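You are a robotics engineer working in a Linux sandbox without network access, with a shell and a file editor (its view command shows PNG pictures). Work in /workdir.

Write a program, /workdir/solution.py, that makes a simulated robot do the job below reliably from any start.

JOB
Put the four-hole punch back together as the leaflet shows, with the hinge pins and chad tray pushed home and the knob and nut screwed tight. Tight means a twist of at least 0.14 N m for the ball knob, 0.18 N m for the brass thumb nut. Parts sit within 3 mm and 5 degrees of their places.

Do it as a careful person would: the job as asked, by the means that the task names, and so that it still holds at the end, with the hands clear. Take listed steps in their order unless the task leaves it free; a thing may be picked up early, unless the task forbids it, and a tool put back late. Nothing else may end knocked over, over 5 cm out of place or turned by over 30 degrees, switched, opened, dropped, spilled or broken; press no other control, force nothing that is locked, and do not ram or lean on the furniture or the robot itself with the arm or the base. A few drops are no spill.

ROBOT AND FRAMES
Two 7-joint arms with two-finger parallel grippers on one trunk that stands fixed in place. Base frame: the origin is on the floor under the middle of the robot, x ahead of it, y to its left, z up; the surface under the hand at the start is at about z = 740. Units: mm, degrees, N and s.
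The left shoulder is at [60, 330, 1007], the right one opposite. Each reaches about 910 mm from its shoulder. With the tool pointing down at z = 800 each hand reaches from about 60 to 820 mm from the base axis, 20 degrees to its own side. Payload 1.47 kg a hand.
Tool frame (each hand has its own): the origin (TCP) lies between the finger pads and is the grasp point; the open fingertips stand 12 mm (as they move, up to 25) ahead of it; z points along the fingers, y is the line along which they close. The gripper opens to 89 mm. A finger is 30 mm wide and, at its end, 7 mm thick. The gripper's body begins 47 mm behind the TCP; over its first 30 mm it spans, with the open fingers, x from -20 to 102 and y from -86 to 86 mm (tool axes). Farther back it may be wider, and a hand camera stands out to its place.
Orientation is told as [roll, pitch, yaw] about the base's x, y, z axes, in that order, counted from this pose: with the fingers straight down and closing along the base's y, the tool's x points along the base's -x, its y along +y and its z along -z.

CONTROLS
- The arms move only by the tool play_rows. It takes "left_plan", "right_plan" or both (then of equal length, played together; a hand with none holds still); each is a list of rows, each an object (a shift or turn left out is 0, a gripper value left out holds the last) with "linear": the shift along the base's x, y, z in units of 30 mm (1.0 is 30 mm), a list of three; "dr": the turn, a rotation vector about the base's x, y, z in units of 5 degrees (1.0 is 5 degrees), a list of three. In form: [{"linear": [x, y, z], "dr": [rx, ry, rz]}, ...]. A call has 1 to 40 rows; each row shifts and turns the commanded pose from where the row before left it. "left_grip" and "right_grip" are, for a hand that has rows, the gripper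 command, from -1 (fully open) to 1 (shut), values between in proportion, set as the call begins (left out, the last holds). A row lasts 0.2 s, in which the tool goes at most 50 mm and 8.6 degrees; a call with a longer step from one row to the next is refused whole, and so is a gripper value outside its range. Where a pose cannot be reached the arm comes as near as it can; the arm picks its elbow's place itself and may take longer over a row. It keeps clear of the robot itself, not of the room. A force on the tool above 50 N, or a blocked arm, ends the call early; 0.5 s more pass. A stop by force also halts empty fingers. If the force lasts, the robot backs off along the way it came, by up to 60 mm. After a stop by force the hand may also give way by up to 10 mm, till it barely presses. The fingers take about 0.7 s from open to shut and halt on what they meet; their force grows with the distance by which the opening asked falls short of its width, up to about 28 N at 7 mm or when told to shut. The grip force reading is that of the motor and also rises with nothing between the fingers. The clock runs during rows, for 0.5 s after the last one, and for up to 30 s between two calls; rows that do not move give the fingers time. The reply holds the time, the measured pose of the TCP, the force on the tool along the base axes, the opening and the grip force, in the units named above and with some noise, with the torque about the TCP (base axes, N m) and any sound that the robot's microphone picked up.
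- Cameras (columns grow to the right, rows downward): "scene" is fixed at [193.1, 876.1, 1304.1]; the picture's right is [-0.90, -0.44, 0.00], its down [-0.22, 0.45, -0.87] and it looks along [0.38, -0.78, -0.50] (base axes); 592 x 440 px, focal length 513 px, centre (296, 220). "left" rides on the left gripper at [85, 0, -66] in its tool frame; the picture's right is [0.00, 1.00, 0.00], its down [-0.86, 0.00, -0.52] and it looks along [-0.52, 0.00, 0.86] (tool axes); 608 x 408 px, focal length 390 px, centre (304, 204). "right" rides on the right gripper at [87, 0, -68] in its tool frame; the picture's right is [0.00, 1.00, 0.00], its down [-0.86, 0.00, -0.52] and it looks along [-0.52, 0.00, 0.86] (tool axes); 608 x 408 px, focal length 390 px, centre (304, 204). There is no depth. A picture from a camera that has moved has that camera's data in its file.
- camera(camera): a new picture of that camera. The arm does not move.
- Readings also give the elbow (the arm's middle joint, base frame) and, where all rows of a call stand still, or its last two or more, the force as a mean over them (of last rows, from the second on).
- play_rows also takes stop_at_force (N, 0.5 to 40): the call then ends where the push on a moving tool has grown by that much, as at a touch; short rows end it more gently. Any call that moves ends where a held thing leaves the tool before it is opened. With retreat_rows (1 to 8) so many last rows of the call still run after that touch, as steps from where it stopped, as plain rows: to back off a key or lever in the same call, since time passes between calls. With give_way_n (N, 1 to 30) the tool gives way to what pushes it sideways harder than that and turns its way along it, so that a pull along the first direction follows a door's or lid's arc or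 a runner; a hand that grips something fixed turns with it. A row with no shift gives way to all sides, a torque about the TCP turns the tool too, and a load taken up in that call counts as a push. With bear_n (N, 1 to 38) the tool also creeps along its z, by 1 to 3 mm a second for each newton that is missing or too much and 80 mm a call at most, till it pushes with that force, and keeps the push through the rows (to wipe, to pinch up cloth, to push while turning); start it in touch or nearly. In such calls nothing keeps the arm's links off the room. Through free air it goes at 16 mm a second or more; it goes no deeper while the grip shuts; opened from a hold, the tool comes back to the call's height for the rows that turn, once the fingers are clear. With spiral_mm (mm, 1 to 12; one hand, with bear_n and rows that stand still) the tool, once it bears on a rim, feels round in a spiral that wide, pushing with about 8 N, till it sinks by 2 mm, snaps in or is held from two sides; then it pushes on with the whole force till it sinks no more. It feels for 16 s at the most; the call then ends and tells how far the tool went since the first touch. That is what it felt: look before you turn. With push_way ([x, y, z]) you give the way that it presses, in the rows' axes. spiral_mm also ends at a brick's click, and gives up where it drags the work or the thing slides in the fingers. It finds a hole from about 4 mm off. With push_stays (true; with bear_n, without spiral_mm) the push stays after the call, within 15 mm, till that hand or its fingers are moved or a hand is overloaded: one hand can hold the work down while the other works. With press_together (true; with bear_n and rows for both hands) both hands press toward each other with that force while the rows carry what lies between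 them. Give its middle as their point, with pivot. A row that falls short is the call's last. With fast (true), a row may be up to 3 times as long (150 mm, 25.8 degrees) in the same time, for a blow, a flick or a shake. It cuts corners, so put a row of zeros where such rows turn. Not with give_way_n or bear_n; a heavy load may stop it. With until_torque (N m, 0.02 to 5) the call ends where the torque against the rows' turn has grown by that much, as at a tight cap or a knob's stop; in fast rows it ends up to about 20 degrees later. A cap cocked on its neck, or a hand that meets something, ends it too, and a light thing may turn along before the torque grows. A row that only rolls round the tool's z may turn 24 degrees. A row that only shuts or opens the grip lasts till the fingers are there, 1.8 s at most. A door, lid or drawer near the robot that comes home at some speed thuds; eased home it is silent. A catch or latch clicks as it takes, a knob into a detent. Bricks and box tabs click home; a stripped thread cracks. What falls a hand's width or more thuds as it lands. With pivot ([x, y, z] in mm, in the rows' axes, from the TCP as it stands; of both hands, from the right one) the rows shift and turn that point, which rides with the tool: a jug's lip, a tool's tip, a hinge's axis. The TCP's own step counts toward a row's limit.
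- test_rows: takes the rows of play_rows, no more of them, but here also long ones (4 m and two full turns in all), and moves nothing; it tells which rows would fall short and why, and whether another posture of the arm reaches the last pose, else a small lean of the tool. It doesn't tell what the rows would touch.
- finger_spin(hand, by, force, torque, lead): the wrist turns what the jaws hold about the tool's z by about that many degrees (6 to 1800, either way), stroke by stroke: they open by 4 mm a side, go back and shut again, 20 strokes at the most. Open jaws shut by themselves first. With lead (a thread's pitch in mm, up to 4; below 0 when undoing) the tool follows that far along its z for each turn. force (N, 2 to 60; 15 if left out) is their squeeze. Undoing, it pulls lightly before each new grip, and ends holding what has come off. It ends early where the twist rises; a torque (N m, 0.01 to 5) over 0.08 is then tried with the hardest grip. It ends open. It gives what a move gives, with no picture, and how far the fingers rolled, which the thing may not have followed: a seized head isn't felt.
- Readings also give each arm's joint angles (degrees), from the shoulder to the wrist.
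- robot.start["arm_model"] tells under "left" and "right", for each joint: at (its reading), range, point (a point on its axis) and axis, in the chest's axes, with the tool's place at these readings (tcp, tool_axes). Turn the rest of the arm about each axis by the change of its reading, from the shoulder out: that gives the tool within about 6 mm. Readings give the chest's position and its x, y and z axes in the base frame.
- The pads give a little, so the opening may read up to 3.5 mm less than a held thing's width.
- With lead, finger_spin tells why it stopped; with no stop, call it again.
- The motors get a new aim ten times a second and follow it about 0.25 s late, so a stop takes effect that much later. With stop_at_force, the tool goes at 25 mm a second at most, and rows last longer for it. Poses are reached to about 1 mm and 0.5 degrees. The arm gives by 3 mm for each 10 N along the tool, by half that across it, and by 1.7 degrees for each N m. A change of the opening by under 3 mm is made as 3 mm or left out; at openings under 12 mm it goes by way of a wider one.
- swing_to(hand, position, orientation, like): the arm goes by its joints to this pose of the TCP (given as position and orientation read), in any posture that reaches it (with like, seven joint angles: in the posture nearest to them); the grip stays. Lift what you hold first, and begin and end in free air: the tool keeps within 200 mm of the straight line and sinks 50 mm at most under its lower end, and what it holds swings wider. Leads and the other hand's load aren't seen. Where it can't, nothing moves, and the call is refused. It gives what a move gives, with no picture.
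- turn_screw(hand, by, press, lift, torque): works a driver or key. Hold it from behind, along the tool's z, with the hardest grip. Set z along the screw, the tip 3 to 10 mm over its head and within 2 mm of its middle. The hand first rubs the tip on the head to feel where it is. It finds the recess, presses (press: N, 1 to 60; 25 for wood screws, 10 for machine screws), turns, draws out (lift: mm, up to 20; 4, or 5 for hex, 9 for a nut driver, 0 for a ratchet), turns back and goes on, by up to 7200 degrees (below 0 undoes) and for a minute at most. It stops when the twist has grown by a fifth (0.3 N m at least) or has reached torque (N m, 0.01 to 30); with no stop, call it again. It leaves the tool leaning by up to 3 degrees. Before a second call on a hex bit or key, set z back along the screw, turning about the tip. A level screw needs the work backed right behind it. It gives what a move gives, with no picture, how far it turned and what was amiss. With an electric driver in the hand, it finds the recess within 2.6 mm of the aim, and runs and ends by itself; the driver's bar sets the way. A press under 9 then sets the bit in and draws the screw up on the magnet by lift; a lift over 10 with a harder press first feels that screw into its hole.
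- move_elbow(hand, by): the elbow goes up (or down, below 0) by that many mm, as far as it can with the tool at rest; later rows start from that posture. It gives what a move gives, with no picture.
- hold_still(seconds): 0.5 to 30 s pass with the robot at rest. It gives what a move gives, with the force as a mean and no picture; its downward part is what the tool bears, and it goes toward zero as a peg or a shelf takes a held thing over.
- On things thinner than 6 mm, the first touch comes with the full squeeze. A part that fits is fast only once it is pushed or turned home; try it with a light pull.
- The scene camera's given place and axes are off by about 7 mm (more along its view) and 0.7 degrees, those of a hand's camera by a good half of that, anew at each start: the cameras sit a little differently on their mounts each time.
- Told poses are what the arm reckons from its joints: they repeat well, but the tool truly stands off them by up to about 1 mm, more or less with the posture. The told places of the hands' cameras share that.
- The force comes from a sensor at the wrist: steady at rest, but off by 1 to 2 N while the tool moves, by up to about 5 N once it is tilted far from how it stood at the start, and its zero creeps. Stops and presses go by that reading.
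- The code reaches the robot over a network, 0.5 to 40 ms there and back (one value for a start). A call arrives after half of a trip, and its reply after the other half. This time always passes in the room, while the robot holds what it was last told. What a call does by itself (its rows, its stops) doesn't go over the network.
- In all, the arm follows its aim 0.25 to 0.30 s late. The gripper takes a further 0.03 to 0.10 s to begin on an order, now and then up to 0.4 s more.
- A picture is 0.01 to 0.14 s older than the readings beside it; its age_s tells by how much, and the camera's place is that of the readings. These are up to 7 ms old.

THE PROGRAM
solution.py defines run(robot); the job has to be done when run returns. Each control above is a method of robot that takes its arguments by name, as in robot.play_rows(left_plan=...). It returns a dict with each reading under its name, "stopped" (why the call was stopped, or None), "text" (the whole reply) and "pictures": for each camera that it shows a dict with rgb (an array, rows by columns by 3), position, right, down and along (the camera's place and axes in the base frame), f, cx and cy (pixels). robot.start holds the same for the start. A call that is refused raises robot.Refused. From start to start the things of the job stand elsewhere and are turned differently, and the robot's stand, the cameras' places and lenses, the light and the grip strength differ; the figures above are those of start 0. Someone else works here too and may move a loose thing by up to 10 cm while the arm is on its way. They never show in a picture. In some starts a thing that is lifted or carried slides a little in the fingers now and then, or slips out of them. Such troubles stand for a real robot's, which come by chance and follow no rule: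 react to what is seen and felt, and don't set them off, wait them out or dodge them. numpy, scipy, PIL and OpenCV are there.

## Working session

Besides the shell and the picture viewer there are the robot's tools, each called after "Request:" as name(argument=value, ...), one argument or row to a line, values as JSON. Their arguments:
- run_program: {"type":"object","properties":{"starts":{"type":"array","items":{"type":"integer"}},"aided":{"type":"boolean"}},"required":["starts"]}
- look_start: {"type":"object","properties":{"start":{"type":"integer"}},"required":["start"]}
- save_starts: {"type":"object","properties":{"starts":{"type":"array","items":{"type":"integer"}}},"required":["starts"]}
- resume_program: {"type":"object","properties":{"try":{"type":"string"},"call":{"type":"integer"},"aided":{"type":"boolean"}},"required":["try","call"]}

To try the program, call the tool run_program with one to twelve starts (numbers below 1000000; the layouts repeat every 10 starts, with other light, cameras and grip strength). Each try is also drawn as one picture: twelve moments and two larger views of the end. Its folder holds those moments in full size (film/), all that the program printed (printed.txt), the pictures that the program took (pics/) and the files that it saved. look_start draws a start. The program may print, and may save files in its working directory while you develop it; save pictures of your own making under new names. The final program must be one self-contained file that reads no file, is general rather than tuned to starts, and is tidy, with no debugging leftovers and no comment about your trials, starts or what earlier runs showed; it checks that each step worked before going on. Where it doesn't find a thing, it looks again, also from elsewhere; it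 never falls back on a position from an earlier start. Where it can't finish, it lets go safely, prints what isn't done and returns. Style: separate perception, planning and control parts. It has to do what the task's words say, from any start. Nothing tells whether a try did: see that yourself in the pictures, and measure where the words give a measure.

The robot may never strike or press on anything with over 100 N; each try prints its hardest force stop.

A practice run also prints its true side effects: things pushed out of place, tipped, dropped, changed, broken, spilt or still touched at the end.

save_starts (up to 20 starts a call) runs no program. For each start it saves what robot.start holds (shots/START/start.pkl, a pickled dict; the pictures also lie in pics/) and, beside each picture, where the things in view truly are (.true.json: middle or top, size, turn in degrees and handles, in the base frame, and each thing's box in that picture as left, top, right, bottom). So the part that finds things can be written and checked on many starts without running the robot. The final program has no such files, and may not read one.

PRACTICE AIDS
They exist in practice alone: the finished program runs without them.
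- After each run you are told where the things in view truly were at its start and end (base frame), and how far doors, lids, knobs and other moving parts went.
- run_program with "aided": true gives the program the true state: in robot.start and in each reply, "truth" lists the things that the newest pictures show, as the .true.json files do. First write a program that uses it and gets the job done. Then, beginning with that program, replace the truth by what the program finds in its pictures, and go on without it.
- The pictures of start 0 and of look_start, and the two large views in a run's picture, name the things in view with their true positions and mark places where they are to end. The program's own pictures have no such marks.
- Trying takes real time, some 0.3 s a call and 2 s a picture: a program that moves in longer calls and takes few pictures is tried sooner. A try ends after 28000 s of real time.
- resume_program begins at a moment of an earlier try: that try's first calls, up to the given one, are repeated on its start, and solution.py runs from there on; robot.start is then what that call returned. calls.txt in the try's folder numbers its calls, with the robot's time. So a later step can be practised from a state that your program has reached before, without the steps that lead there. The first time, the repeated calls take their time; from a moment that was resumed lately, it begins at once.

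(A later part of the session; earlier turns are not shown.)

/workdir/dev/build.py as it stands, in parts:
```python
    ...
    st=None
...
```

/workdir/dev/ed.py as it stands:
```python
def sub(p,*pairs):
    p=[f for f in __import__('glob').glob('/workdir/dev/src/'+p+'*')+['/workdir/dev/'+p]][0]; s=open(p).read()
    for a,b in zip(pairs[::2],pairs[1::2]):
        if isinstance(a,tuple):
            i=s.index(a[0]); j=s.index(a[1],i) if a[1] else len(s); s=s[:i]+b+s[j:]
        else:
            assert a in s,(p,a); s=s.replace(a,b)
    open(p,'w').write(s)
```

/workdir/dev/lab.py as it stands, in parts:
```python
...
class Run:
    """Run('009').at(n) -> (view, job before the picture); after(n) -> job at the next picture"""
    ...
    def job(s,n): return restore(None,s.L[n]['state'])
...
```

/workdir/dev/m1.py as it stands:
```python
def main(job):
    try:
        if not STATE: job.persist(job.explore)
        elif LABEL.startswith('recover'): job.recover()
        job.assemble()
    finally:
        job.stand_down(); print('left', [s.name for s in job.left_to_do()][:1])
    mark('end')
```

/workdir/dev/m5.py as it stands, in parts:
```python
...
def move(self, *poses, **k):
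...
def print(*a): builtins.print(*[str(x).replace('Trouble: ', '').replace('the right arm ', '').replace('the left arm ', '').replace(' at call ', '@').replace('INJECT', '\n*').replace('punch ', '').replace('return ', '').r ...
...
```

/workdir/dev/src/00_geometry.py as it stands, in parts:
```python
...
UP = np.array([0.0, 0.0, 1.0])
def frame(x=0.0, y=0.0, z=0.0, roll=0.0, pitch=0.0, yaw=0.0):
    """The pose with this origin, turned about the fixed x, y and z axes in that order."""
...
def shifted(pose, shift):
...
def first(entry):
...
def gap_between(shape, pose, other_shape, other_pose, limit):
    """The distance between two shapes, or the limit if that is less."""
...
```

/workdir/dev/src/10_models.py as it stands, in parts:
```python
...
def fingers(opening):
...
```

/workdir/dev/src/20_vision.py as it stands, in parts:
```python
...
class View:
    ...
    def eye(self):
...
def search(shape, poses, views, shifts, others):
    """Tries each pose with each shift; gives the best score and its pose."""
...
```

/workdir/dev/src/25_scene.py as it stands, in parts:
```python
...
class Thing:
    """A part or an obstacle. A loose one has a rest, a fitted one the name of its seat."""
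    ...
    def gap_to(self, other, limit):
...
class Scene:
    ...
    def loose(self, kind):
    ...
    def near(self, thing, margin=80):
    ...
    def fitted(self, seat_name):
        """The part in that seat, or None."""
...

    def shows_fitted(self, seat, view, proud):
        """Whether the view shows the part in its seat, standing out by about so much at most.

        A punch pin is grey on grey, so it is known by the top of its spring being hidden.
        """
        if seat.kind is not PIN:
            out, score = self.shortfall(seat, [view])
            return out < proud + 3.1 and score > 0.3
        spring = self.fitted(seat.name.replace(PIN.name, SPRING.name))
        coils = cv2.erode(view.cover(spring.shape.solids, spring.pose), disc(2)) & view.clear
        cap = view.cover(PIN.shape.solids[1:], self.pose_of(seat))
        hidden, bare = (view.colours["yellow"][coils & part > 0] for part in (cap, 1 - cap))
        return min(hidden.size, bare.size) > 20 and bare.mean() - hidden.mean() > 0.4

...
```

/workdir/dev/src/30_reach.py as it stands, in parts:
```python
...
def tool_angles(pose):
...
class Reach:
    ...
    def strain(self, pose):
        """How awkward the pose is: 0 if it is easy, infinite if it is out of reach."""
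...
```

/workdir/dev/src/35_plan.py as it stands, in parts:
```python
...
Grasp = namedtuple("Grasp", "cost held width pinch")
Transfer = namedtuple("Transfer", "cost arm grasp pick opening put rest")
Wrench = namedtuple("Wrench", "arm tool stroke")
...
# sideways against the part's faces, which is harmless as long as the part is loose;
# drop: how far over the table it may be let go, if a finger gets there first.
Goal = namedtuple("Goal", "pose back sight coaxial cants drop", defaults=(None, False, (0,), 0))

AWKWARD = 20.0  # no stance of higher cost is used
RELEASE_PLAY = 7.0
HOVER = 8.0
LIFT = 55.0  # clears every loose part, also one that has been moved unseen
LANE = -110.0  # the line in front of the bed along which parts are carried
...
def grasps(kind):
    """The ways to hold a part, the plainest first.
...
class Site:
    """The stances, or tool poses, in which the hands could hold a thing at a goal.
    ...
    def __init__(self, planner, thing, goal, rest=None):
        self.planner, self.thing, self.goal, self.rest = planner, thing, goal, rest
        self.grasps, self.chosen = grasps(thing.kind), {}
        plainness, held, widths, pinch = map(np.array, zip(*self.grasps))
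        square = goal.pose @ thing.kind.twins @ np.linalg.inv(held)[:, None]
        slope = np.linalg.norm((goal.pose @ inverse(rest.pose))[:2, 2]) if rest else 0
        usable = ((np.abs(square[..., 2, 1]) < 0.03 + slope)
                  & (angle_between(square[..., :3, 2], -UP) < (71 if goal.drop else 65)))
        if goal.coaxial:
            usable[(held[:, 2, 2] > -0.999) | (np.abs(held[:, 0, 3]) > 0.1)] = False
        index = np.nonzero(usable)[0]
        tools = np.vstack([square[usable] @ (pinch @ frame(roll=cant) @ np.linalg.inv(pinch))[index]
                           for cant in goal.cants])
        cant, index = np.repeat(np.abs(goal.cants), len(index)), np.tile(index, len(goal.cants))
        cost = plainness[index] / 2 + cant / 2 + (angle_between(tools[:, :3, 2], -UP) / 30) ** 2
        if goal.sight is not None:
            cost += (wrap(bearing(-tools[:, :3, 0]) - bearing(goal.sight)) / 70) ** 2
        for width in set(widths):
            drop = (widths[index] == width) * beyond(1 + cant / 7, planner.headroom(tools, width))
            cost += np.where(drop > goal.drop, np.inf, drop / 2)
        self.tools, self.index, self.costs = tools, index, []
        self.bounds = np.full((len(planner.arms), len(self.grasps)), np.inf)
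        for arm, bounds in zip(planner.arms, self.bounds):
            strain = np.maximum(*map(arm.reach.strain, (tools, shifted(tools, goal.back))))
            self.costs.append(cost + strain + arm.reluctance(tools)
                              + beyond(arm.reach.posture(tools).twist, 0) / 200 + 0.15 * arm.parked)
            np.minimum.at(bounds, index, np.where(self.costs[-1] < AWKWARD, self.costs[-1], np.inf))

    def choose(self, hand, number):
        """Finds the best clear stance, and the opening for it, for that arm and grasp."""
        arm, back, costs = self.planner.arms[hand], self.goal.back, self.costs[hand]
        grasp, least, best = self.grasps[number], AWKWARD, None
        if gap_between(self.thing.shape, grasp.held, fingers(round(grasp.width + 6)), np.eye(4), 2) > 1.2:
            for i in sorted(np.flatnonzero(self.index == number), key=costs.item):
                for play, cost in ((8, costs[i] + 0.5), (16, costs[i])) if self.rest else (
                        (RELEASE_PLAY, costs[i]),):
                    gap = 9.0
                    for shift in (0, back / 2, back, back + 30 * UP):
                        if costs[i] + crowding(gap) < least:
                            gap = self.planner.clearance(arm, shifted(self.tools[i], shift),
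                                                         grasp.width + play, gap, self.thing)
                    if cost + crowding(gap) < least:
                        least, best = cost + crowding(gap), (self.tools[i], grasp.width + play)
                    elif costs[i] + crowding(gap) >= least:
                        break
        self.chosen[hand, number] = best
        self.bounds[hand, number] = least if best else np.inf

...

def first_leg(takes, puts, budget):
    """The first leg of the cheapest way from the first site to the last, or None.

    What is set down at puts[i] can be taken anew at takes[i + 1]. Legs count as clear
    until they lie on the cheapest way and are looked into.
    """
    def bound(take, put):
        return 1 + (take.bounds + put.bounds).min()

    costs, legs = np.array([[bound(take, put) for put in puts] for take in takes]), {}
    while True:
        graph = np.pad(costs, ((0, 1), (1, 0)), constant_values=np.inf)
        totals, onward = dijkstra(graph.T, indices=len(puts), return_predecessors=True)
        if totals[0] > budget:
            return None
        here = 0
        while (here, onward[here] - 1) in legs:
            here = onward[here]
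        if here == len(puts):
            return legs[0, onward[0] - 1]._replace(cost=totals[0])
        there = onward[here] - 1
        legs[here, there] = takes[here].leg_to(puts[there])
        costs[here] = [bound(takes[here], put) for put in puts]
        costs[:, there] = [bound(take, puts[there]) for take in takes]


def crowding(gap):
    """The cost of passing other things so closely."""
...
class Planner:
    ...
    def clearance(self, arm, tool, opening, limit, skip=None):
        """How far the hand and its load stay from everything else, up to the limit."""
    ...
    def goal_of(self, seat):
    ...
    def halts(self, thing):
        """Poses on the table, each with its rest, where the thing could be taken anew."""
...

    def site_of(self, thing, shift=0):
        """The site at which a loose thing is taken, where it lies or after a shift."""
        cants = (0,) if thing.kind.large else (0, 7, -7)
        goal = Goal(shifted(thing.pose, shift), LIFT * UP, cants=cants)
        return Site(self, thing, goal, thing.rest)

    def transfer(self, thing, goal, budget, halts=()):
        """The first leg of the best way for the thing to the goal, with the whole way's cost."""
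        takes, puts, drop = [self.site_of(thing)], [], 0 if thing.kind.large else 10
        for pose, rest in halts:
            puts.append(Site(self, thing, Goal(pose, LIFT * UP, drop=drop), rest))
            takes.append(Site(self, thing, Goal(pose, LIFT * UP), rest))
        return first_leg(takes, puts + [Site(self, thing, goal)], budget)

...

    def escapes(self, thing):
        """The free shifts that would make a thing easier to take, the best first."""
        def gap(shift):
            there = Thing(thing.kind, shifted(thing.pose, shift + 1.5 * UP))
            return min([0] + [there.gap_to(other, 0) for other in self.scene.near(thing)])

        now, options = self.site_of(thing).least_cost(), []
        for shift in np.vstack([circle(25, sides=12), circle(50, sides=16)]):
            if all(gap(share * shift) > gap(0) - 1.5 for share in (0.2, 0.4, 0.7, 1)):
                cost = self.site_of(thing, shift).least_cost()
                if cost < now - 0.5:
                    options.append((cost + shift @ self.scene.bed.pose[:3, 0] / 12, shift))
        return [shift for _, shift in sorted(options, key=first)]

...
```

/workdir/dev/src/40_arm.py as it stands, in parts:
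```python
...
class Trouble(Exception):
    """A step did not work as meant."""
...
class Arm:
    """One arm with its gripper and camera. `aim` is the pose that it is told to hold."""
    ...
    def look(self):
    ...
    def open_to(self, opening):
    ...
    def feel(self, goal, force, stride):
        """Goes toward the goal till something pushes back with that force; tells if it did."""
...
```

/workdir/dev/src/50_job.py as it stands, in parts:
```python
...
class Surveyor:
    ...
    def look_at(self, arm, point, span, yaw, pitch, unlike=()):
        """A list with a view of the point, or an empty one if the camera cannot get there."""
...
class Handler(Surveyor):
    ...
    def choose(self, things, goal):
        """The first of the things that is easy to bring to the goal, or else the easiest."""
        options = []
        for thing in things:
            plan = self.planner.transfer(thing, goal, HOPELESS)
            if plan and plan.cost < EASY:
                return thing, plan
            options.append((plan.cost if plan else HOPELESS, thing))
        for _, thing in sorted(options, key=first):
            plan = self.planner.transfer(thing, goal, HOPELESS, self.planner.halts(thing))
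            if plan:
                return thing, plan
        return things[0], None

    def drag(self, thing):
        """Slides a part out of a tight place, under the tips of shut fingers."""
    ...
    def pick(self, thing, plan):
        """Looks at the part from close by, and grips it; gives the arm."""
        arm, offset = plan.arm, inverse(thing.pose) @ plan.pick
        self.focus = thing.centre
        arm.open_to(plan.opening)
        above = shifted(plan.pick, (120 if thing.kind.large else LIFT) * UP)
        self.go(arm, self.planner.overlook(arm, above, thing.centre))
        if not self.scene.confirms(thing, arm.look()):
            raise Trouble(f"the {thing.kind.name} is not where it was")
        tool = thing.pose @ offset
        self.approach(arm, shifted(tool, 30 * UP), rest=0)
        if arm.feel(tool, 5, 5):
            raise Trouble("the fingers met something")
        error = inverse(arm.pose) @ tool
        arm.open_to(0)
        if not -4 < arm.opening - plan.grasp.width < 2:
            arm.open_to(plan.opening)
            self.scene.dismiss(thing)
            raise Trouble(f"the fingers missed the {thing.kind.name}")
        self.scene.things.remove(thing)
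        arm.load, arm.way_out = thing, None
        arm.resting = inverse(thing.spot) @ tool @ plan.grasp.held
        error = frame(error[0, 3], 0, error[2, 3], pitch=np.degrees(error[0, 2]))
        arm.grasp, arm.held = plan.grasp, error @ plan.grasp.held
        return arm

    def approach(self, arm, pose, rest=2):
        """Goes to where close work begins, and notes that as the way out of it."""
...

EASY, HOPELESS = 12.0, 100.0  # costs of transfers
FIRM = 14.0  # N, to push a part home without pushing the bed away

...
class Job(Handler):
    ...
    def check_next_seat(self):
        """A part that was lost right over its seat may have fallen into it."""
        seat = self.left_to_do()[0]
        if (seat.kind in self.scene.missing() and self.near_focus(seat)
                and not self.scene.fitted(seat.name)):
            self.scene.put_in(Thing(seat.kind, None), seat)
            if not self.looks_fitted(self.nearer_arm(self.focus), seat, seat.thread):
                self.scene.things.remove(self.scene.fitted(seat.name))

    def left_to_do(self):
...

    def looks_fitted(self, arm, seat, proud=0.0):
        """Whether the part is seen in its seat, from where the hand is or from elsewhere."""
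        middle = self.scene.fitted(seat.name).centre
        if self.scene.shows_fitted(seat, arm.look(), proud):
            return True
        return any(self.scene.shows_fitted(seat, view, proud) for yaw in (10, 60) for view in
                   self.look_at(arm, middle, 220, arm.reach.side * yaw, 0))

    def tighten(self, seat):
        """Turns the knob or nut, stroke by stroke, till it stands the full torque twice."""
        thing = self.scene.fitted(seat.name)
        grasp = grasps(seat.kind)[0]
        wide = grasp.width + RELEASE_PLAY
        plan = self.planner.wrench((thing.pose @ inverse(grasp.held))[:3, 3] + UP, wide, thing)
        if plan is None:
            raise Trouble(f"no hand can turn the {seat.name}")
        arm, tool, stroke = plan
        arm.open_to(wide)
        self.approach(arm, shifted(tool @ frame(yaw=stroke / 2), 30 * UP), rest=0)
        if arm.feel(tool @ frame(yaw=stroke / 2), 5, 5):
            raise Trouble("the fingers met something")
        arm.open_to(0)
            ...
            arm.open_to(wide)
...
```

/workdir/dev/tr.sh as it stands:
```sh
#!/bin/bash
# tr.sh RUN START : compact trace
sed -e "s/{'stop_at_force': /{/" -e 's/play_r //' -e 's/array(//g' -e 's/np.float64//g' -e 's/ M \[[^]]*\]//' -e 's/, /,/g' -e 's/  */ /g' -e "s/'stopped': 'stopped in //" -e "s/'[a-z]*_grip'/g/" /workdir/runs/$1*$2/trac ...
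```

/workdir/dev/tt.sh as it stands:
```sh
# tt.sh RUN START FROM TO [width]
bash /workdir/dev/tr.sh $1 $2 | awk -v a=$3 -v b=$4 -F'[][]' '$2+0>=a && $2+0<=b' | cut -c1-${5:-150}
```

View /workdir/pics/m.png

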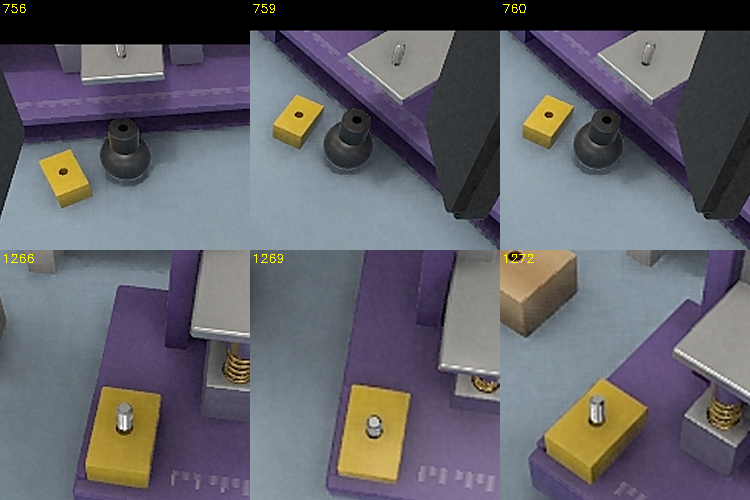

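```bash
cd /workdir/dev; sh tt.sh 032 102 859 861 170; grep -E "update|look_for|drag|stopover|pick " ../runs/032_start105/trace.txt | awk -F'[][]' '$2>490 && $2<682' | sed -E 's/(stan|tray|rack|bed)\([^ ]* //g' | cut -c1-200;  sh tt.sh 032 108 885 919 130 | grep -vE "^\[(90[4-9]|91[0-6])\] [0-9]"; sh tt.sh 032 108 968 976 150;  sh tt.sh 032 109 1222 1258 130 | grep -vE "^\[(123[6-9]|124[0-9]|125[0-4])\] [0-9]"
```

```text
[859] 1407.8 l 11 [251.3,389.5,1050.3] [0.1,19.9,15.0] F [1.0,-0.3,-1.3] w 88.9 0.1 j [18,-42,134,-164] el 1256.9 
[860] 1409.5 swing_ l 0 {'hand': 'left','position': [330.0,480.0,1050.0],'orientation': [0.0,0.0,60.0],'like': [60,-28,-30,122,-14,82,-143]} [330.5,479.9,1049.6] [-0.1,0.
[861] 1411.4 l 10 [204.0,332.5,949.8] [-0.2,-0.3,60.0] F [1.1,0.5,-0.9] w 88.9 0.0 j [26,-82,167,-98] el 1099.0 {'left hand out of reach,approached as far as the arm can'
[861] TROUBLE
[861] ===== recover 861
[506] update 1s pin(273,118)0/0.59 stop(240,13)0/0.73 nut(418,54)0/0.68 pin(395,54)0/0.47
[506] look_for ball knob False [(-0.17, [449.0, 127.0, 753.0], 2, 0), (-0.2, [447.0, 119.0, 757.0], 0, 0)]
[517] update 2s pin(273,118)0/0.59 stop(240,13)0/0.73 pin(395,54)0/0.46 nut(418,54)0/0.76 knob(658,10)2/0.43
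[517] stopover 62s None
[521] pick hinge pin [273.95 118.14 744.74] left 4.9 [  0.     0.   101.42] [ 0.    0.   89.06] [-24.     0.    19.45]
[542] stopover 68s 0
[542] pick hinge pin [395.66  54.79 744.74] left 8.4 [  0.    0.  -17.2] [ 0.  0. 90.] [-6.    2.   19.38]
[568] update 1s knob(658,10)2/0.43 stop(240,13)0/0.78 nut(418,54)0/0.79 pin(611,-35)1/0.22 pin(447,-56)0/0.54
[574] pick hinge pin [447.65 -56.03 744.74] left 8.5 [  0.     0.   -52.56] [  0.     0.   -90.85] [-26.5    0.    19.45]
[597] drag 42s [658.41  10.75 753.08] None
[607] update 3s stop(240,13)0/0.78 nut(418,54)0/0.79
[607] look_for ball knob False [(-0.22, [828.0, -144.0, 753.0], 2, 0), (-0.23, [627.0, -47.0, 753.0], 2, 0)]
[618] look_for ball knob False [(-0.09, [798.0, -77.0, 754.0], 2, 3), (-0.1, [794.0, -83.0, 755.0], 2, 4)]
[639] update 2s stop(240,13)0/0.78 nut(418,54)0/0.79
[639] look_for ball knob False [(-0.2, [530.0, 232.0, 778.0], 2, 0), (-0.26, [528.0, 213.0, 782.0], 1, 0)]
[648] look_for ball knob False [(0.33, [244.0, 234.0, 753.0], 2, 7), (0.33, [244.0, 234.0, 753.0], 2, 6)]
[657] update 2s stop(240,13)0/0.78 nut(418,54)0/0.79
[657] look_for ball knob False [(-0.23, [587.0, 46.0, 836.0], 2, 0), (-0.27, [581.0, 43.0, 840.0], 0, 0)]
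[666] update 1s stop(240,13)0/0.78 nut(418,54)0/0.78 knob(243,233)2/0.59
[666] stopover 1s 0
[666] pick ball knob [243.42 233.43 753.08] left 7.9 [-0.   55.   51.34] [  0. -20.   0.] [ 3.    0.   38.89]
[885] 1506.9 l 6 {5} [460.8,12.3,763.9] [0.0,-10.2,39.7] F [0.1,-0.1,-0.2] w 50.7 0.0 j [14,29,119,-71] el 1241.1 
[886] 1508.6 l 1 {g: 1.0} [461.1,12.3,764.3] [-0.1,-9.8,39.5] F [-0.1,0.0,0.4] w 35.9 27.2 j [14,29,119,-72] el 1241.1 
[887] 1509.8 l 3 [460.8,12.7,789.0] [-0.1,-9.7,39.5] F [0.1,-0.1,-0.4] w 35.9 27.7 j [12,26,119,-74] el 1251.0 
[889] 1518.7 l 40 [478.5,207.8,879.1] [-0.1,-10.0,-87.4] F [-0.1,0.1,-0.5] w 35.9 28.1 j [2,-1,134,95] el 1301.0 
[890] 1521.5 l 11 [563.8,211.0,838.9] [-0.1,-10.0,-87.5] F [0.1,-0.1,-0.1] w 35.9 28.0 j [2,18,118,95] el 1270.9 
[891] held [-0.05 -0.02 0.13] [-0. 0.12 -0. ] 0.63
[893] 1524.5 l 10 [563.5,212.0,825.9] [-0.2,-10.3,-87.4] F [-0.1,-0.1,-0.1] w 35.9 27.6 j [2,19,119,94] el 1267.0 
[894] held [-0.05 0.01 0.06] [-0.01 0.08 -0.01] 0.63
[894] refit [-0.1 -0.9 -0.82 0. 0. 0.04] 0.49
[894] insert [564.35 212.33 789.21] [ -0.01 -10.41 -87.43]
[895] 1525.6 l 2 [564.0,211.6,819.7] [-0.2,-10.3,-87.4] F [-0.1,0.1,-0.3] w 35.9 27.8 j [2,20,119,94] el 1265.0 
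[896] 1530.8 l 31 {6} [564.2,212.1,793.1] [-0.2,-10.3,-87.4] F [0.0,0.1,0.0] w 35.9 27.7 j [3,23,119,93] el 1257.0 {row 23 (left h
[897] 1531.8 l 2 [564.0,211.8,795.7] [-0.3,-10.2,-87.3] F [-0.1,2.5,-0.9] w 35.9 28.1 j [3,22,119,93] el 1258.0 
[898] 1533.5 l 14 {6} [564.4,211.8,793.2] [-0.2,-10.3,-87.4] F [-0.1,0.6,-0.4] w 35.9 28.2 j [3,23,119,93] el 1256.9 {row 6 (left 
[899] 1534.4 l 2 [564.2,213.0,796.2] [-0.2,-10.3,-87.4] F [-0.2,-0.3,-0.4] w 35.9 27.4 j [3,22,119,93] el 1258.0 
[900] 1535.8 l 14 {6} [564.3,213.0,795.4] [-0.2,-10.3,-87.4] F [-0.1,-0.1,-0.2] w 35.9 28.3 j [3,22,119,93] el 1258.1 {row 4 (left
[901] 1537.4 l 5 [565.0,212.6,825.7] [0.0,-10.3,-87.4] F [0.2,0.0,-0.2] w 35.9 28.4 j [3,19,119,94] el 1267.0 
[903] 1540.4 l 11 [564.5,213.1,826.3] [0.0,-10.3,-87.4] F [0.2,0.3,-0.3] w 35.9 28.0 j [3,19,119,94] el 1268.0 
[904] held [-0.04 -0. 0.02] [-0.01 0.07 -0.01] 0.65
[904] refit [ 0.03 0.01 -0.01 0. 0. -0.02] 0.48
[904] insert [564.45 212.43 789.2 ] [ -0.01 -10.47 -87.47]
[914] held [-0.04 0.01 0.01] [-0.01 0.07 -0.01] 0.64
[914] refit [-0.06 -0.04 -0.05 0. 0. 0.02] 0.5
[914] insert [564.34 212.45 789.13] [ -0.02 -10.54 -87.46]
[917] 1560.5 l 2 [564.4,214.9,821.5] [0.1,-10.6,-87.5] F [0.2,-0.1,-0.1] w 35.9 27.8 j [4,19,119,92] el 1266.9 
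[918] 1562.2 l 32 {6} [565.1,214.8,817.9] [0.1,-10.6,-87.5] F [0.1,0.3,0.4] w 35.9 28.2 j [4,20,119,92] el 1264.9 {row 6 (left han
[919] 1563.4 l 3 [564.6,213.6,826.4] [0.1,-10.6,-87.5] F [0.0,-0.2,-0.4] w 35.9 28.3 j [4,19,119,93] el 1268.1 
[919] TROUBLE
[919] ===== recover 919
[968] 1648.3 l 5 [558.3,194.8,834.9] [0.0,-0.6,2.6] F [-0.3,-0.4,-0.3] w 31.9 0.1 j [-17,22,116,-150] el 1263.0 
[969] shortfall paper stop [1. 0.72]
[969] ===== thumb nut
[969] stopover 27s 0
[969] pick thumb nut [509.17 10.01 744.44] left 12.4 [ 0. 10. -165.] [ -0. 10. -30.] [ 9.35 0. 30.91]
[970] 1676.0 l 1 {g: 0.09} [558.3,194.8,834.8] [0.0,-0.6,2.6] F [-0.2,-0.1,-0.5] w 40.1 0.0 j [-17,22,116,-150] el 1263.0 
[972] 1684.8 l 39 [450.6,-5.4,819.6] [-0.1,9.9,-164.9] F [0.1,-0.1,-0.5] w 40.1 0.1 j [25,18,122,76] el 1269.1 
[973] confirms thumb nut [-0.46 -0.02 0. 0. 0. 0. ] 0.61 True
[975] 1689.4 l 17 [495.6,6.5,794.7] [-0.1,9.9,-164.9] F [0.1,-0.1,-0.2] w 40.1 0.0 j [24,25,116,72] el 1250.0 
[976] 1691.6 l 6 {5} [496.0,6.6,767.6] [0.2,10.2,-164.8] F [-0.8,0.7,1.1] w 40.1 0.0 j [26,29,117,75] el 1240.1 {row 6 (left hand): touch'}
[976] TROUBLE
[976] ===== recover 976
[1222] 1897.5 l 5 [397.9,-78.4,821.9] [0.1,0.1,-5.4] F [-0.3,0.2,-1.1] w 12.0 28.0 j [-104,-25,113,-146] el 1253.0 
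[1223] held [-0.12 0.18 -0.99] [ 0.03 -0.29 -0.04] 0.56
[1224] 1899.3 l 5 [398.1,-79.0,786.3] [0.1,0.1,-4.9] F [-0.3,-0.1,-0.9] w 12.0 28.1 j [-106,-29,114,-147] el 1240.9 
[1225] 1902.0 l 13 {4} [399.2,-79.1,766.2] [0.1,0.1,-4.9] F [-0.1,0.3,0.0] w 12.0 27.8 j [-106,-31,113,-148] el 1232.0 {row 11 (le
[1226] 1902.9 l 1 {g: 0.55} [399.2,-79.1,766.2] [0.1,0.1,-4.8] F [-0.1,0.2,-0.3] w 19.9 0.1 j [-106,-31,113,-148] el 1232.0 
[1227] 1904.6 l 6 [398.2,-78.6,822.5] [0.0,0.0,-4.8] F [-0.1,-0.1,-0.1] w 19.9 0.0 j [-103,-25,113,-146] el 1253.0 
[1227] pick chad tray [439.81 -82.6 746.33] left 5.9 [ 0. -10. -5.] [ 0. -10. -5.] [-19.5 0. 36.6]
[1228] 1906.9 l 1 {g: 0.38} [398.2,-78.5,822.3] [0.1,0.1,-4.8] F [-0.1,-0.1,-0.3] w 27.2 0.0 j [-103,-25,113,-146] el 1253.0 
[1230] 1909.1 l 8 [449.3,-84.6,888.7] [0.4,-10.1,-4.9] F [-0.2,0.0,-0.2] w 27.2 0.0 j [-101,-22,109,-140] el 1262.9 
[1231] confirms chad tray [1.11 0.03 0. 0. 0. 0.23] 0.7 True
[1233] 1911.8 l 9 [395.1,-78.7,798.4] [0.4,-10.1,-4.9] F [-0.2,0.2,-0.1] w 27.2 0.0 j [-96,-25,121,-138] el 1253.1 
[1234] 1913.5 l 6 {5} [395.0,-78.8,767.8] [-0.3,-10.0,-4.8] F [-0.2,0.2,-0.1] w 27.2 0.0 j [-100,-29,122,-139] el 1242.1 
[1235] 1914.6 l 1 {g: 1.0} [395.0,-78.8,767.7] [-0.3,-10.0,-4.8] F [-0.2,0.2,-0.1] w 12.0 28.2 j [-100,-29,122,-139] el 1242.1 
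[1235] refit [ 0.16 -0.45 -1.14 0. 0. -0.08] 0.63
[1236] insert [448.54 -88.32 774.2 ] [ -0. -10. -2.08]
[1255] 1938.9 l 2 [436.6,-86.4,774.3] [0.1,-9.9,-2.2] F [0.2,0.2,0.6] w 12.0 27.9 j [-103,-33,113,-141] el 1226.9 
[1256] 1940.7 l 9 {3} [440.2,-87.6,774.5] [0.0,-9.9,-2.5] F [-1.0,-0.2,-0.4] w 12.0 27.8 j [-103,-34,112,-141] el 1226.0 {row 6 (l
[1257] 1941.7 l 2 [438.8,-88.0,774.3] [0.0,-10.3,-2.1] F [0.8,0.0,3.0] w 12.0 28.1 j [-103,-34,113,-140] el 1226.0 
[1258] 1942.8 l 8 {3} [439.1,-88.0,774.3] [0.0,-10.1,-2.1] F [-0.8,0.8,2.5] w 12.0 27.6 j [-103,-34,113,-141] el 1225.1 {row 3 (le
[1258] TROUBLE
[1258] ===== recover 1258
```

```bash
cd /workdir/dev; sh tt.sh 032 109 1236 1315 130 | grep -E "\{3\}|insert|pick|refit|confirms|held|1236" | sed -E 's/ w 12.*el [0-9.]* / /; s/\(left hand\).*//'; for r in ../runs/031* ../runs/032* ../runs/027*; do echo -n "$(basename $r): "; awk '/===== chad tray/{f=1} f&&/insert/{printf "|"} f&&/stop_at_force.: 3\}/{printf (/touch/?"x":"o")}' $r/trace.txt; echo; done
```

```text
[1236] 1915.6 l 2 [393.9,-78.9,773.8] [-0.3,-9.9,-4.8] F [-0.3,0.1,-0.9] 
[1236] insert [448.54 -88.32 774.2 ] [ -0. -10. -2.08]
[1238] 1918.7 l 10 {3} [439.9,-87.8,774.6] [0.0,-10.1,-2.5] F [-0.9,0.0,-0.1] {row 6 (
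[1240] 1921.0 l 9 {3} [440.0,-87.7,774.5] [0.0,-10.0,-2.3] F [-0.2,0.0,-0.2] {row 4 (l
[1242] 1923.3 l 9 {3} [439.3,-88.0,774.4] [0.1,-10.0,-2.3] F [0.2,-0.1,0.4] {row 4 (le
[1244] 1926.0 l 9 {3} [440.8,-87.4,774.5] [0.1,-9.7,-2.6] F [-1.0,-0.3,-0.2] {row 6 (l
[1246] 1928.3 l 8 {3} [439.2,-87.8,774.4] [0.0,-10.1,-2.3] F [-0.3,-0.3,2.5] {row 4 (l
[1248] 1930.8 l 9 {3} [440.3,-88.0,774.4] [0.1,-9.9,-2.5] F [-1.5,0.1,0.5] {row 5 (lef
[1250] 1933.0 l 8 {3} [439.6,-88.2,774.4] [0.1,-9.8,-2.3] F [-1.2,0.7,1.1] {row 4 (lef
[1252] 1935.8 l 9 {3} [441.2,-88.0,775.0] [0.0,-9.8,-2.6] F [-1.5,-0.1,-1.1] {row 7 (l
[1254] 1938.0 l 7 {3} [439.6,-87.7,774.2] [0.0,-10.0,-2.2] F [-0.1,-0.4,2.1] {row 3 (l
[1256] 1940.7 l 9 {3} [440.2,-87.6,774.5] [0.0,-9.9,-2.5] F [-1.0,-0.2,-0.4] {row 6 (l
[1258] 1942.8 l 8 {3} [439.1,-88.0,774.3] [0.0,-10.1,-2.1] F [-0.8,0.8,2.5] {row 3 (le
[1263] held [1.07 0.1 6.76] [-0.04 -1.47 0.04] 0.53
[1279] pick chad tray [359.24 -39.91 745.93] left 2.2 [0. 0. 0.22] [ 0. 0. -5.08] [-22. 0. 30.87]
[1286] confirms chad tray [-0.39 -0.23 0. 0. 0. -0.03] 0.72 True
[1294] held [-0.09 0.16 -0.51] [-0.06 -0.25 0.05] 0.58
[1298] pick chad tray [439.95 -82.86 745.19] left 5.9 [ 0. -10. -5.08] [ 0. -10. -5.08] [-19.5 0. 36.6]
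[1302] confirms chad tray [ 0.77 -0.32 0. 0. 0. 0.06] 0.7 True
[1306] refit [-0.3 0.03 0.15 0. 0. -0. ] 0.63
[1307] insert [448.02 -88.24 773.2 ] [ 0. -10.1 -2.09]
[1309] 2013.1 l 10 {3} [447.8,-88.0,772.5] [-0.3,-10.2,-2.2] F [-0.4,0.2,-1.0] 
[1309] insert [460.97 -89.34 773.02] [ 0. -10.1 -2.09]
[1311] 2016.5 l 9 {3} [461.0,-88.8,773.1] [0.1,-9.8,-2.2] F [-0.1,0.2,-1.1] 
[1311] insert [472.24 -85.5 773.04] [ 0. -10.1 -5.09]
[1313] 2019.6 l 8 {3} [471.9,-85.6,773.1] [-0.1,-10.1,-5.0] F [-0.3,0.0,-1.2] 
031_start90: |o|o|o
031_start91: |xo|o|o
031_start92: 
031_start93: |o|o|o
031_start94: |o|o|o
032_start102: |||
032_start105: |o|o|o
032_start108: |o|o|o
032_start109: |xxxxxxxxxxx|o|o|o
027_start70: |o|o|o
027_start71: |xxo|o|o
027_start74: |o|o|o
027_start75: |o|o|o
027_start76: 
027_start79: |o|o|o
```

```bash
cd /workdir/dev; cat ../runs/03[0-2]*/trace.txt ../runs/027*/trace.txt | grep shortfall | python -c "
import sys,re,collections
D=collections.defaultdict(list)
for l in sys.stdin:
    m=re.search(r'shortfall ([a-z ]+?) ?\d? \[ *(\S+) +(\S+) *\]',l); D[m[1]].append((float(m[3]),float(m[2])))
for k,v in D.items(): print(k,len(v),sorted(v)[:9],'| out',sorted(o for s,o in v if s>.3)[-4:])
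"
```

```text
punch head 68 [(0.59, -0.5), (0.6, 0.0), (0.6, 0.0), (0.6, 1.0), (0.61, 0.5), (0.62, 0.0), (0.63, 0.5), (0.63, 0.5), (0.63, 1.0)] | out [1.0, 1.0, 1.0, 1.0]
return spring 73 [(0.29, -1.0), (0.3, -0.5), (0.35, -1.0), (0.38, -0.5), (0.38, -0.5), (0.48, 2.5), (0.49, 1.5), (0.49, 2.0), (0.51, 0.0)] | out [2.5, 2.5, 2.5, 3.0]
lever plate 13 [(0.32, -1.0), (0.39, -1.0), (0.47, -1.0), (0.53, -0.5), (0.55, -1.0), (0.55, 0.0), (0.57, -1.0), (0.57, -1.0), (0.57, 0.0)] | out [0.0, 0.0, 0.0, 0.0]
right hinge pin 14 [(0.42, 1.0), (0.48, 0.0), (0.49, 1.0), (0.51, 2.0), (0.54, -1.0), (0.56, 0.5), (0.56, 1.0), (0.57, -0.5), (0.58, 0.5)] | out [1.0, 1.0, 1.0, 2.0]
left hinge pin 17 [(0.0, -1.0), (0.02, 6.5), (0.18, 19.0), (0.44, 1.5), (0.56, 0.0), (0.58, 0.0), (0.58, 0.5), (0.58, 1.5), (0.59, 1.0)] | out [1.0, 1.5, 1.5, 1.5]
ball knob 38 [(-0.02, -0.5), (0.0, -1.0), (0.03, -1.0), (0.04, -1.0), (0.04, -0.5), (0.04, 1.0), (0.05, 1.0), (0.05, 5.5), (0.13, 1.5)] | out [5.0, 5.0, 5.0, 6.0]
paper stop 14 [(0.62, 2.5), (0.65, 0.5), (0.66, 0.5), (0.66, 1.0), (0.67, -0.5), (0.67, 1.0), (0.68, 1.0), (0.69, 1.0), (0.69, 1.0)] | out [1.0, 1.0, 1.5, 2.5]
thumb nut 28 [(0.26, -1.0), (0.33, 0.0), (0.47, 1.5), (0.47, 2.0), (0.48, 1.0), (0.5, 2.0), (0.51, 1.5), (0.52, 1.0), (0.52, 1.0)] | out [7.5, 7.5, 8.0, 8.5]
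```

```bash
cd /workdir/dev; grep -n "def shifted" -A8 src/00_geometry.py; grep -n "def unit" -A3 src/00_geometry.py; cat > /tmp/e.py <<'E'
from ed import sub
sub('25','def shows_fitted(self, seat, view, proud):','def shows_fitted(self, seat, view, proud, least):','return out < proud + 3.1 and score > 0.3','return out < proud + 3.1 and score > least')
sub('50','seat, seat.thread):\n                self.scene.things.remove','seat, seat.thread, 0.42):\n                self.scene.things.remove',
('    def looks_fitted','    def tighten'),'''    def looks_fitted(self, arm, seat, proud=0.0, least=0.3):
        """Whether the part is seen in its seat, from where the hand is or from elsewhere."""
        def views():
            yield arm.look()
            for yaw in (10, 60):
                yield from self.look_at(arm, middle, 220, arm.reach.side * yaw, 0)

        middle = self.scene.fitted(seat.name).centre
        return any(self.scene.shows_fitted(seat, view, proud, least) for view in views())

''','''            arm.open_to(wide)
            raise Trouble(f"the fingers missed''','''            arm.open_to(wide)
            self.scene.things.remove(thing)
            raise Trouble(f"the fingers missed''',
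'''        for _, thing in sorted(options, key=first):
            plan = self.planner.transfer(thing, goal, HOPELESS, self.planner.halts(thing))
''','''        for slide, (_, thing) in itertools.product((0, SLIDE), sorted(options, key=first)):
            plan = self.planner.transfer(thing, goal, self.planner.halts(thing), slide)
''','self.planner.transfer(thing, goal, HOPELESS)','self.planner.transfer(thing, goal)',
'plan.cost if plan else HOPELESS','plan.cost if plan else np.inf',
'EASY, HOPELESS = 12.0, 100.0  # costs of transfers\n','',
'''        above = shifted(plan.pick, (120 if thing.kind.large else LIFT) * UP)''','''        above = shifted(plan.pick, plan.slide + (120 if thing.kind.large else LIFT) * UP)''',
'''        self.approach(arm, shifted(tool, 30 * UP), rest=0)
        if arm.feel(tool, 5, 5):''','''        self.approach(arm, shifted(tool, plan.slide if plan.slide.any() else 30 * UP), rest=0)
        if arm.feel(tool, 5, 5):''',
'''        arm.grasp, arm.held = plan.grasp, error @ plan.grasp.held
''','''        arm.grasp, arm.held = plan.grasp, error @ plan.grasp.held
        if plan.slide.any():
            arm.move(shifted(arm.aim, plan.slide), stride=6)
''')
sub('35','"cost arm grasp pick opening put rest"','"cost arm grasp pick opening slide put rest"',
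'''a finger gets there first.
Goal = namedtuple("Goal", "pose back sight coaxial cants drop", defaults=(None, False, (0,), 0))
''','''a finger gets there first;
# slide: how far the fingers go level, under what hangs over the part.
Goal = namedtuple("Goal", "pose back sight coaxial cants drop slide",
                  defaults=(None, False, (0,), 0, 0))
''','''AWKWARD = 20.0  # no stance of higher cost is used
''','''AWKWARD = 20.0  # no stance of higher cost is used
EASY, HOPELESS = 12.0, 100.0  # costs of transfers
SLIDE = 55.0
''',
'''        self.tools, self.index, self.costs = tools, index, []
''','''        self.tools, self.index, self.costs = tools, index, []
        self.slides = -goal.slide * tools[:, :3, 2] * [1, 1, 0.2]
''',
'''            strain = np.maximum(*map(arm.reach.strain, (tools, shifted(tools, goal.back))))''',
'''            strain = np.maximum(arm.reach.strain(tools),
                                arm.reach.strain(shifted(tools, self.slides + goal.back)))''',
('        arm, back, costs = self.planner.arms[hand]','        self.chosen[hand, number] = best'),'''        grasp, costs, least, best = self.grasps[number], self.costs[hand], AWKWARD, None
        plays = ((8, 0.5), (16, 0)) if self.rest else ((RELEASE_PLAY, 0),)
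        opened = fingers(round(grasp.width + 6))
        if gap_between(self.thing.shape, grasp.held, opened, np.eye(4), 2) > 1.2:
            for i in sorted(np.flatnonzero(self.index == number), key=costs.item):
                for play, extra in plays:
                    cost = costs[i] + self.nearness(hand, i, grasp.width, play, least - costs[i])
                    if cost >= least:
                        break
                    if cost + extra < least:
                        least = cost + extra
                        best = self.tools[i], grasp.width + play, self.slides[i]
''',
'''    def choose(self, hand, number):''','''    def nearness(self, hand, i, width, play, limit):
        """The cost of the nearness to other things on the way to a stance, up to the limit."""
        arm, back, slide, gap = self.planner.arms[hand], self.goal.back, self.slides[i], 9.0
        way = [(0, play), (0, 0)] + [(share * slide, play) for share in (0.5, 1) if slide.any()]
        for shift, slack in way + [(slide + up, play) for up in (back / 2, back, back + 30 * UP)]:
            if crowding(gap) < limit:
                gap = self.planner.clearance(arm, shifted(self.tools[i], shift), width + slack,
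                                             gap, self.thing)
        if slide.any() and crowding(gap) < limit and not self.planner.slides(self.thing, slide):
            return np.inf
        return crowding(gap)

    def choose(self, hand, number):''',
'def first_leg(takes, puts, budget):','def first_leg(takes, puts):','totals[0] > budget','totals[0] > HOPELESS',
'def site_of(self, thing, shift=0):','def site_of(self, thing, shift=0, slide=0):','LIFT * UP, cants=cants)','LIFT * UP, cants=cants, slide=slide)',
'def transfer(self, thing, goal, budget, halts=()):','def transfer(self, thing, goal, halts=(), slide=0):',
'takes, puts, drop = [self.site_of(thing)], []','takes, puts, drop = [self.site_of(thing, 0, slide)], []',
'[Site(self, thing, goal)], budget)','[Site(self, thing, goal)])',
('    def escapes(','        now, options'),'''    def slides(self, thing, shift):
        """Whether the thing can be shifted so, and then lifted, without running into others."""
        def gap(step):
            there = Thing(thing.kind, shifted(thing.pose, step + 1.5 * UP))
            return min([0] + [there.gap_to(other, 0) for other in self.scene.near(thing)])

        steps = [share * shift for share in (0.2, 0.4, 0.7)] + [shift + z * UP for z in (0, 30, 60)]
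        return min(map(gap, steps)) > gap(0) - 1.5

    def escapes(self, thing):
        """The free shifts that would make a thing easier to take, the best first."""
''','if all(gap(share * shift) > gap(0) - 1.5 for share in (0.2, 0.4, 0.7, 1)):','if self.slides(thing, shift):')
E
PYTHONPATH=. python /tmp/e.py; cat > t31.py <<'E'
exec(open('/workdir/dev/lab.py').read())
Arm.pose=property(lambda a:a.aim); Arm.opening=89; Arm.last_joint=-100
R=Run(sys.argv[1]); j=R.job([n for n in R.ns if n>int(sys.argv[2])][0]); P=j.planner
seat=j.left_to_do()[0]; j.scene.things=[t for t in j.scene.things if t.seat!=seat.name]; goal=P.goal_of(seat); t=time.time()
if len(sys.argv)>3: j.scene.things.append(Thing(seat.kind,frame(*eval(sys.argv[3]),j.scene.table)@seat.kind.rests[int(sys.argv[4])].pose,seat.kind.rests[int(sys.argv[4])]))
th,p=j.choose(j.scene.loose(seat.kind),goal); print(th.centre,p and (p.cost,p.grasp.width,tool_angles(p.pick),p.slide),round(time.time()-t))
if not p: r=P.drag(th); print(r and (r[0].name,tool_angles(r[1]),r[2]),round(time.time()-t))
E
python t31.py 032_start102 759 445,157 1
```

```text
52:def shifted(pose, shift):
53-    result = pose.copy()
54-    result[..., :3, 3] += shift
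55-    return result
56-
57-
58-def unit(vectors):
59-    return vectors / (np.linalg.norm(vectors, axis=-1, keepdims=True) + 1e-12)
60-
58:def unit(vectors):
59-    return vectors / (np.linalg.norm(vectors, axis=-1, keepdims=True) + 1e-12)
60-
61-
[445.   157.   751.63] (np.float64(28.03943564391782), 36.3, array([ -0., -40.,  15.]), array([-34.15,  -9.15,   8.43])) 23
```

```bash
cd /workdir/dev; python build.py m1.py
```

```text
(no output)
```

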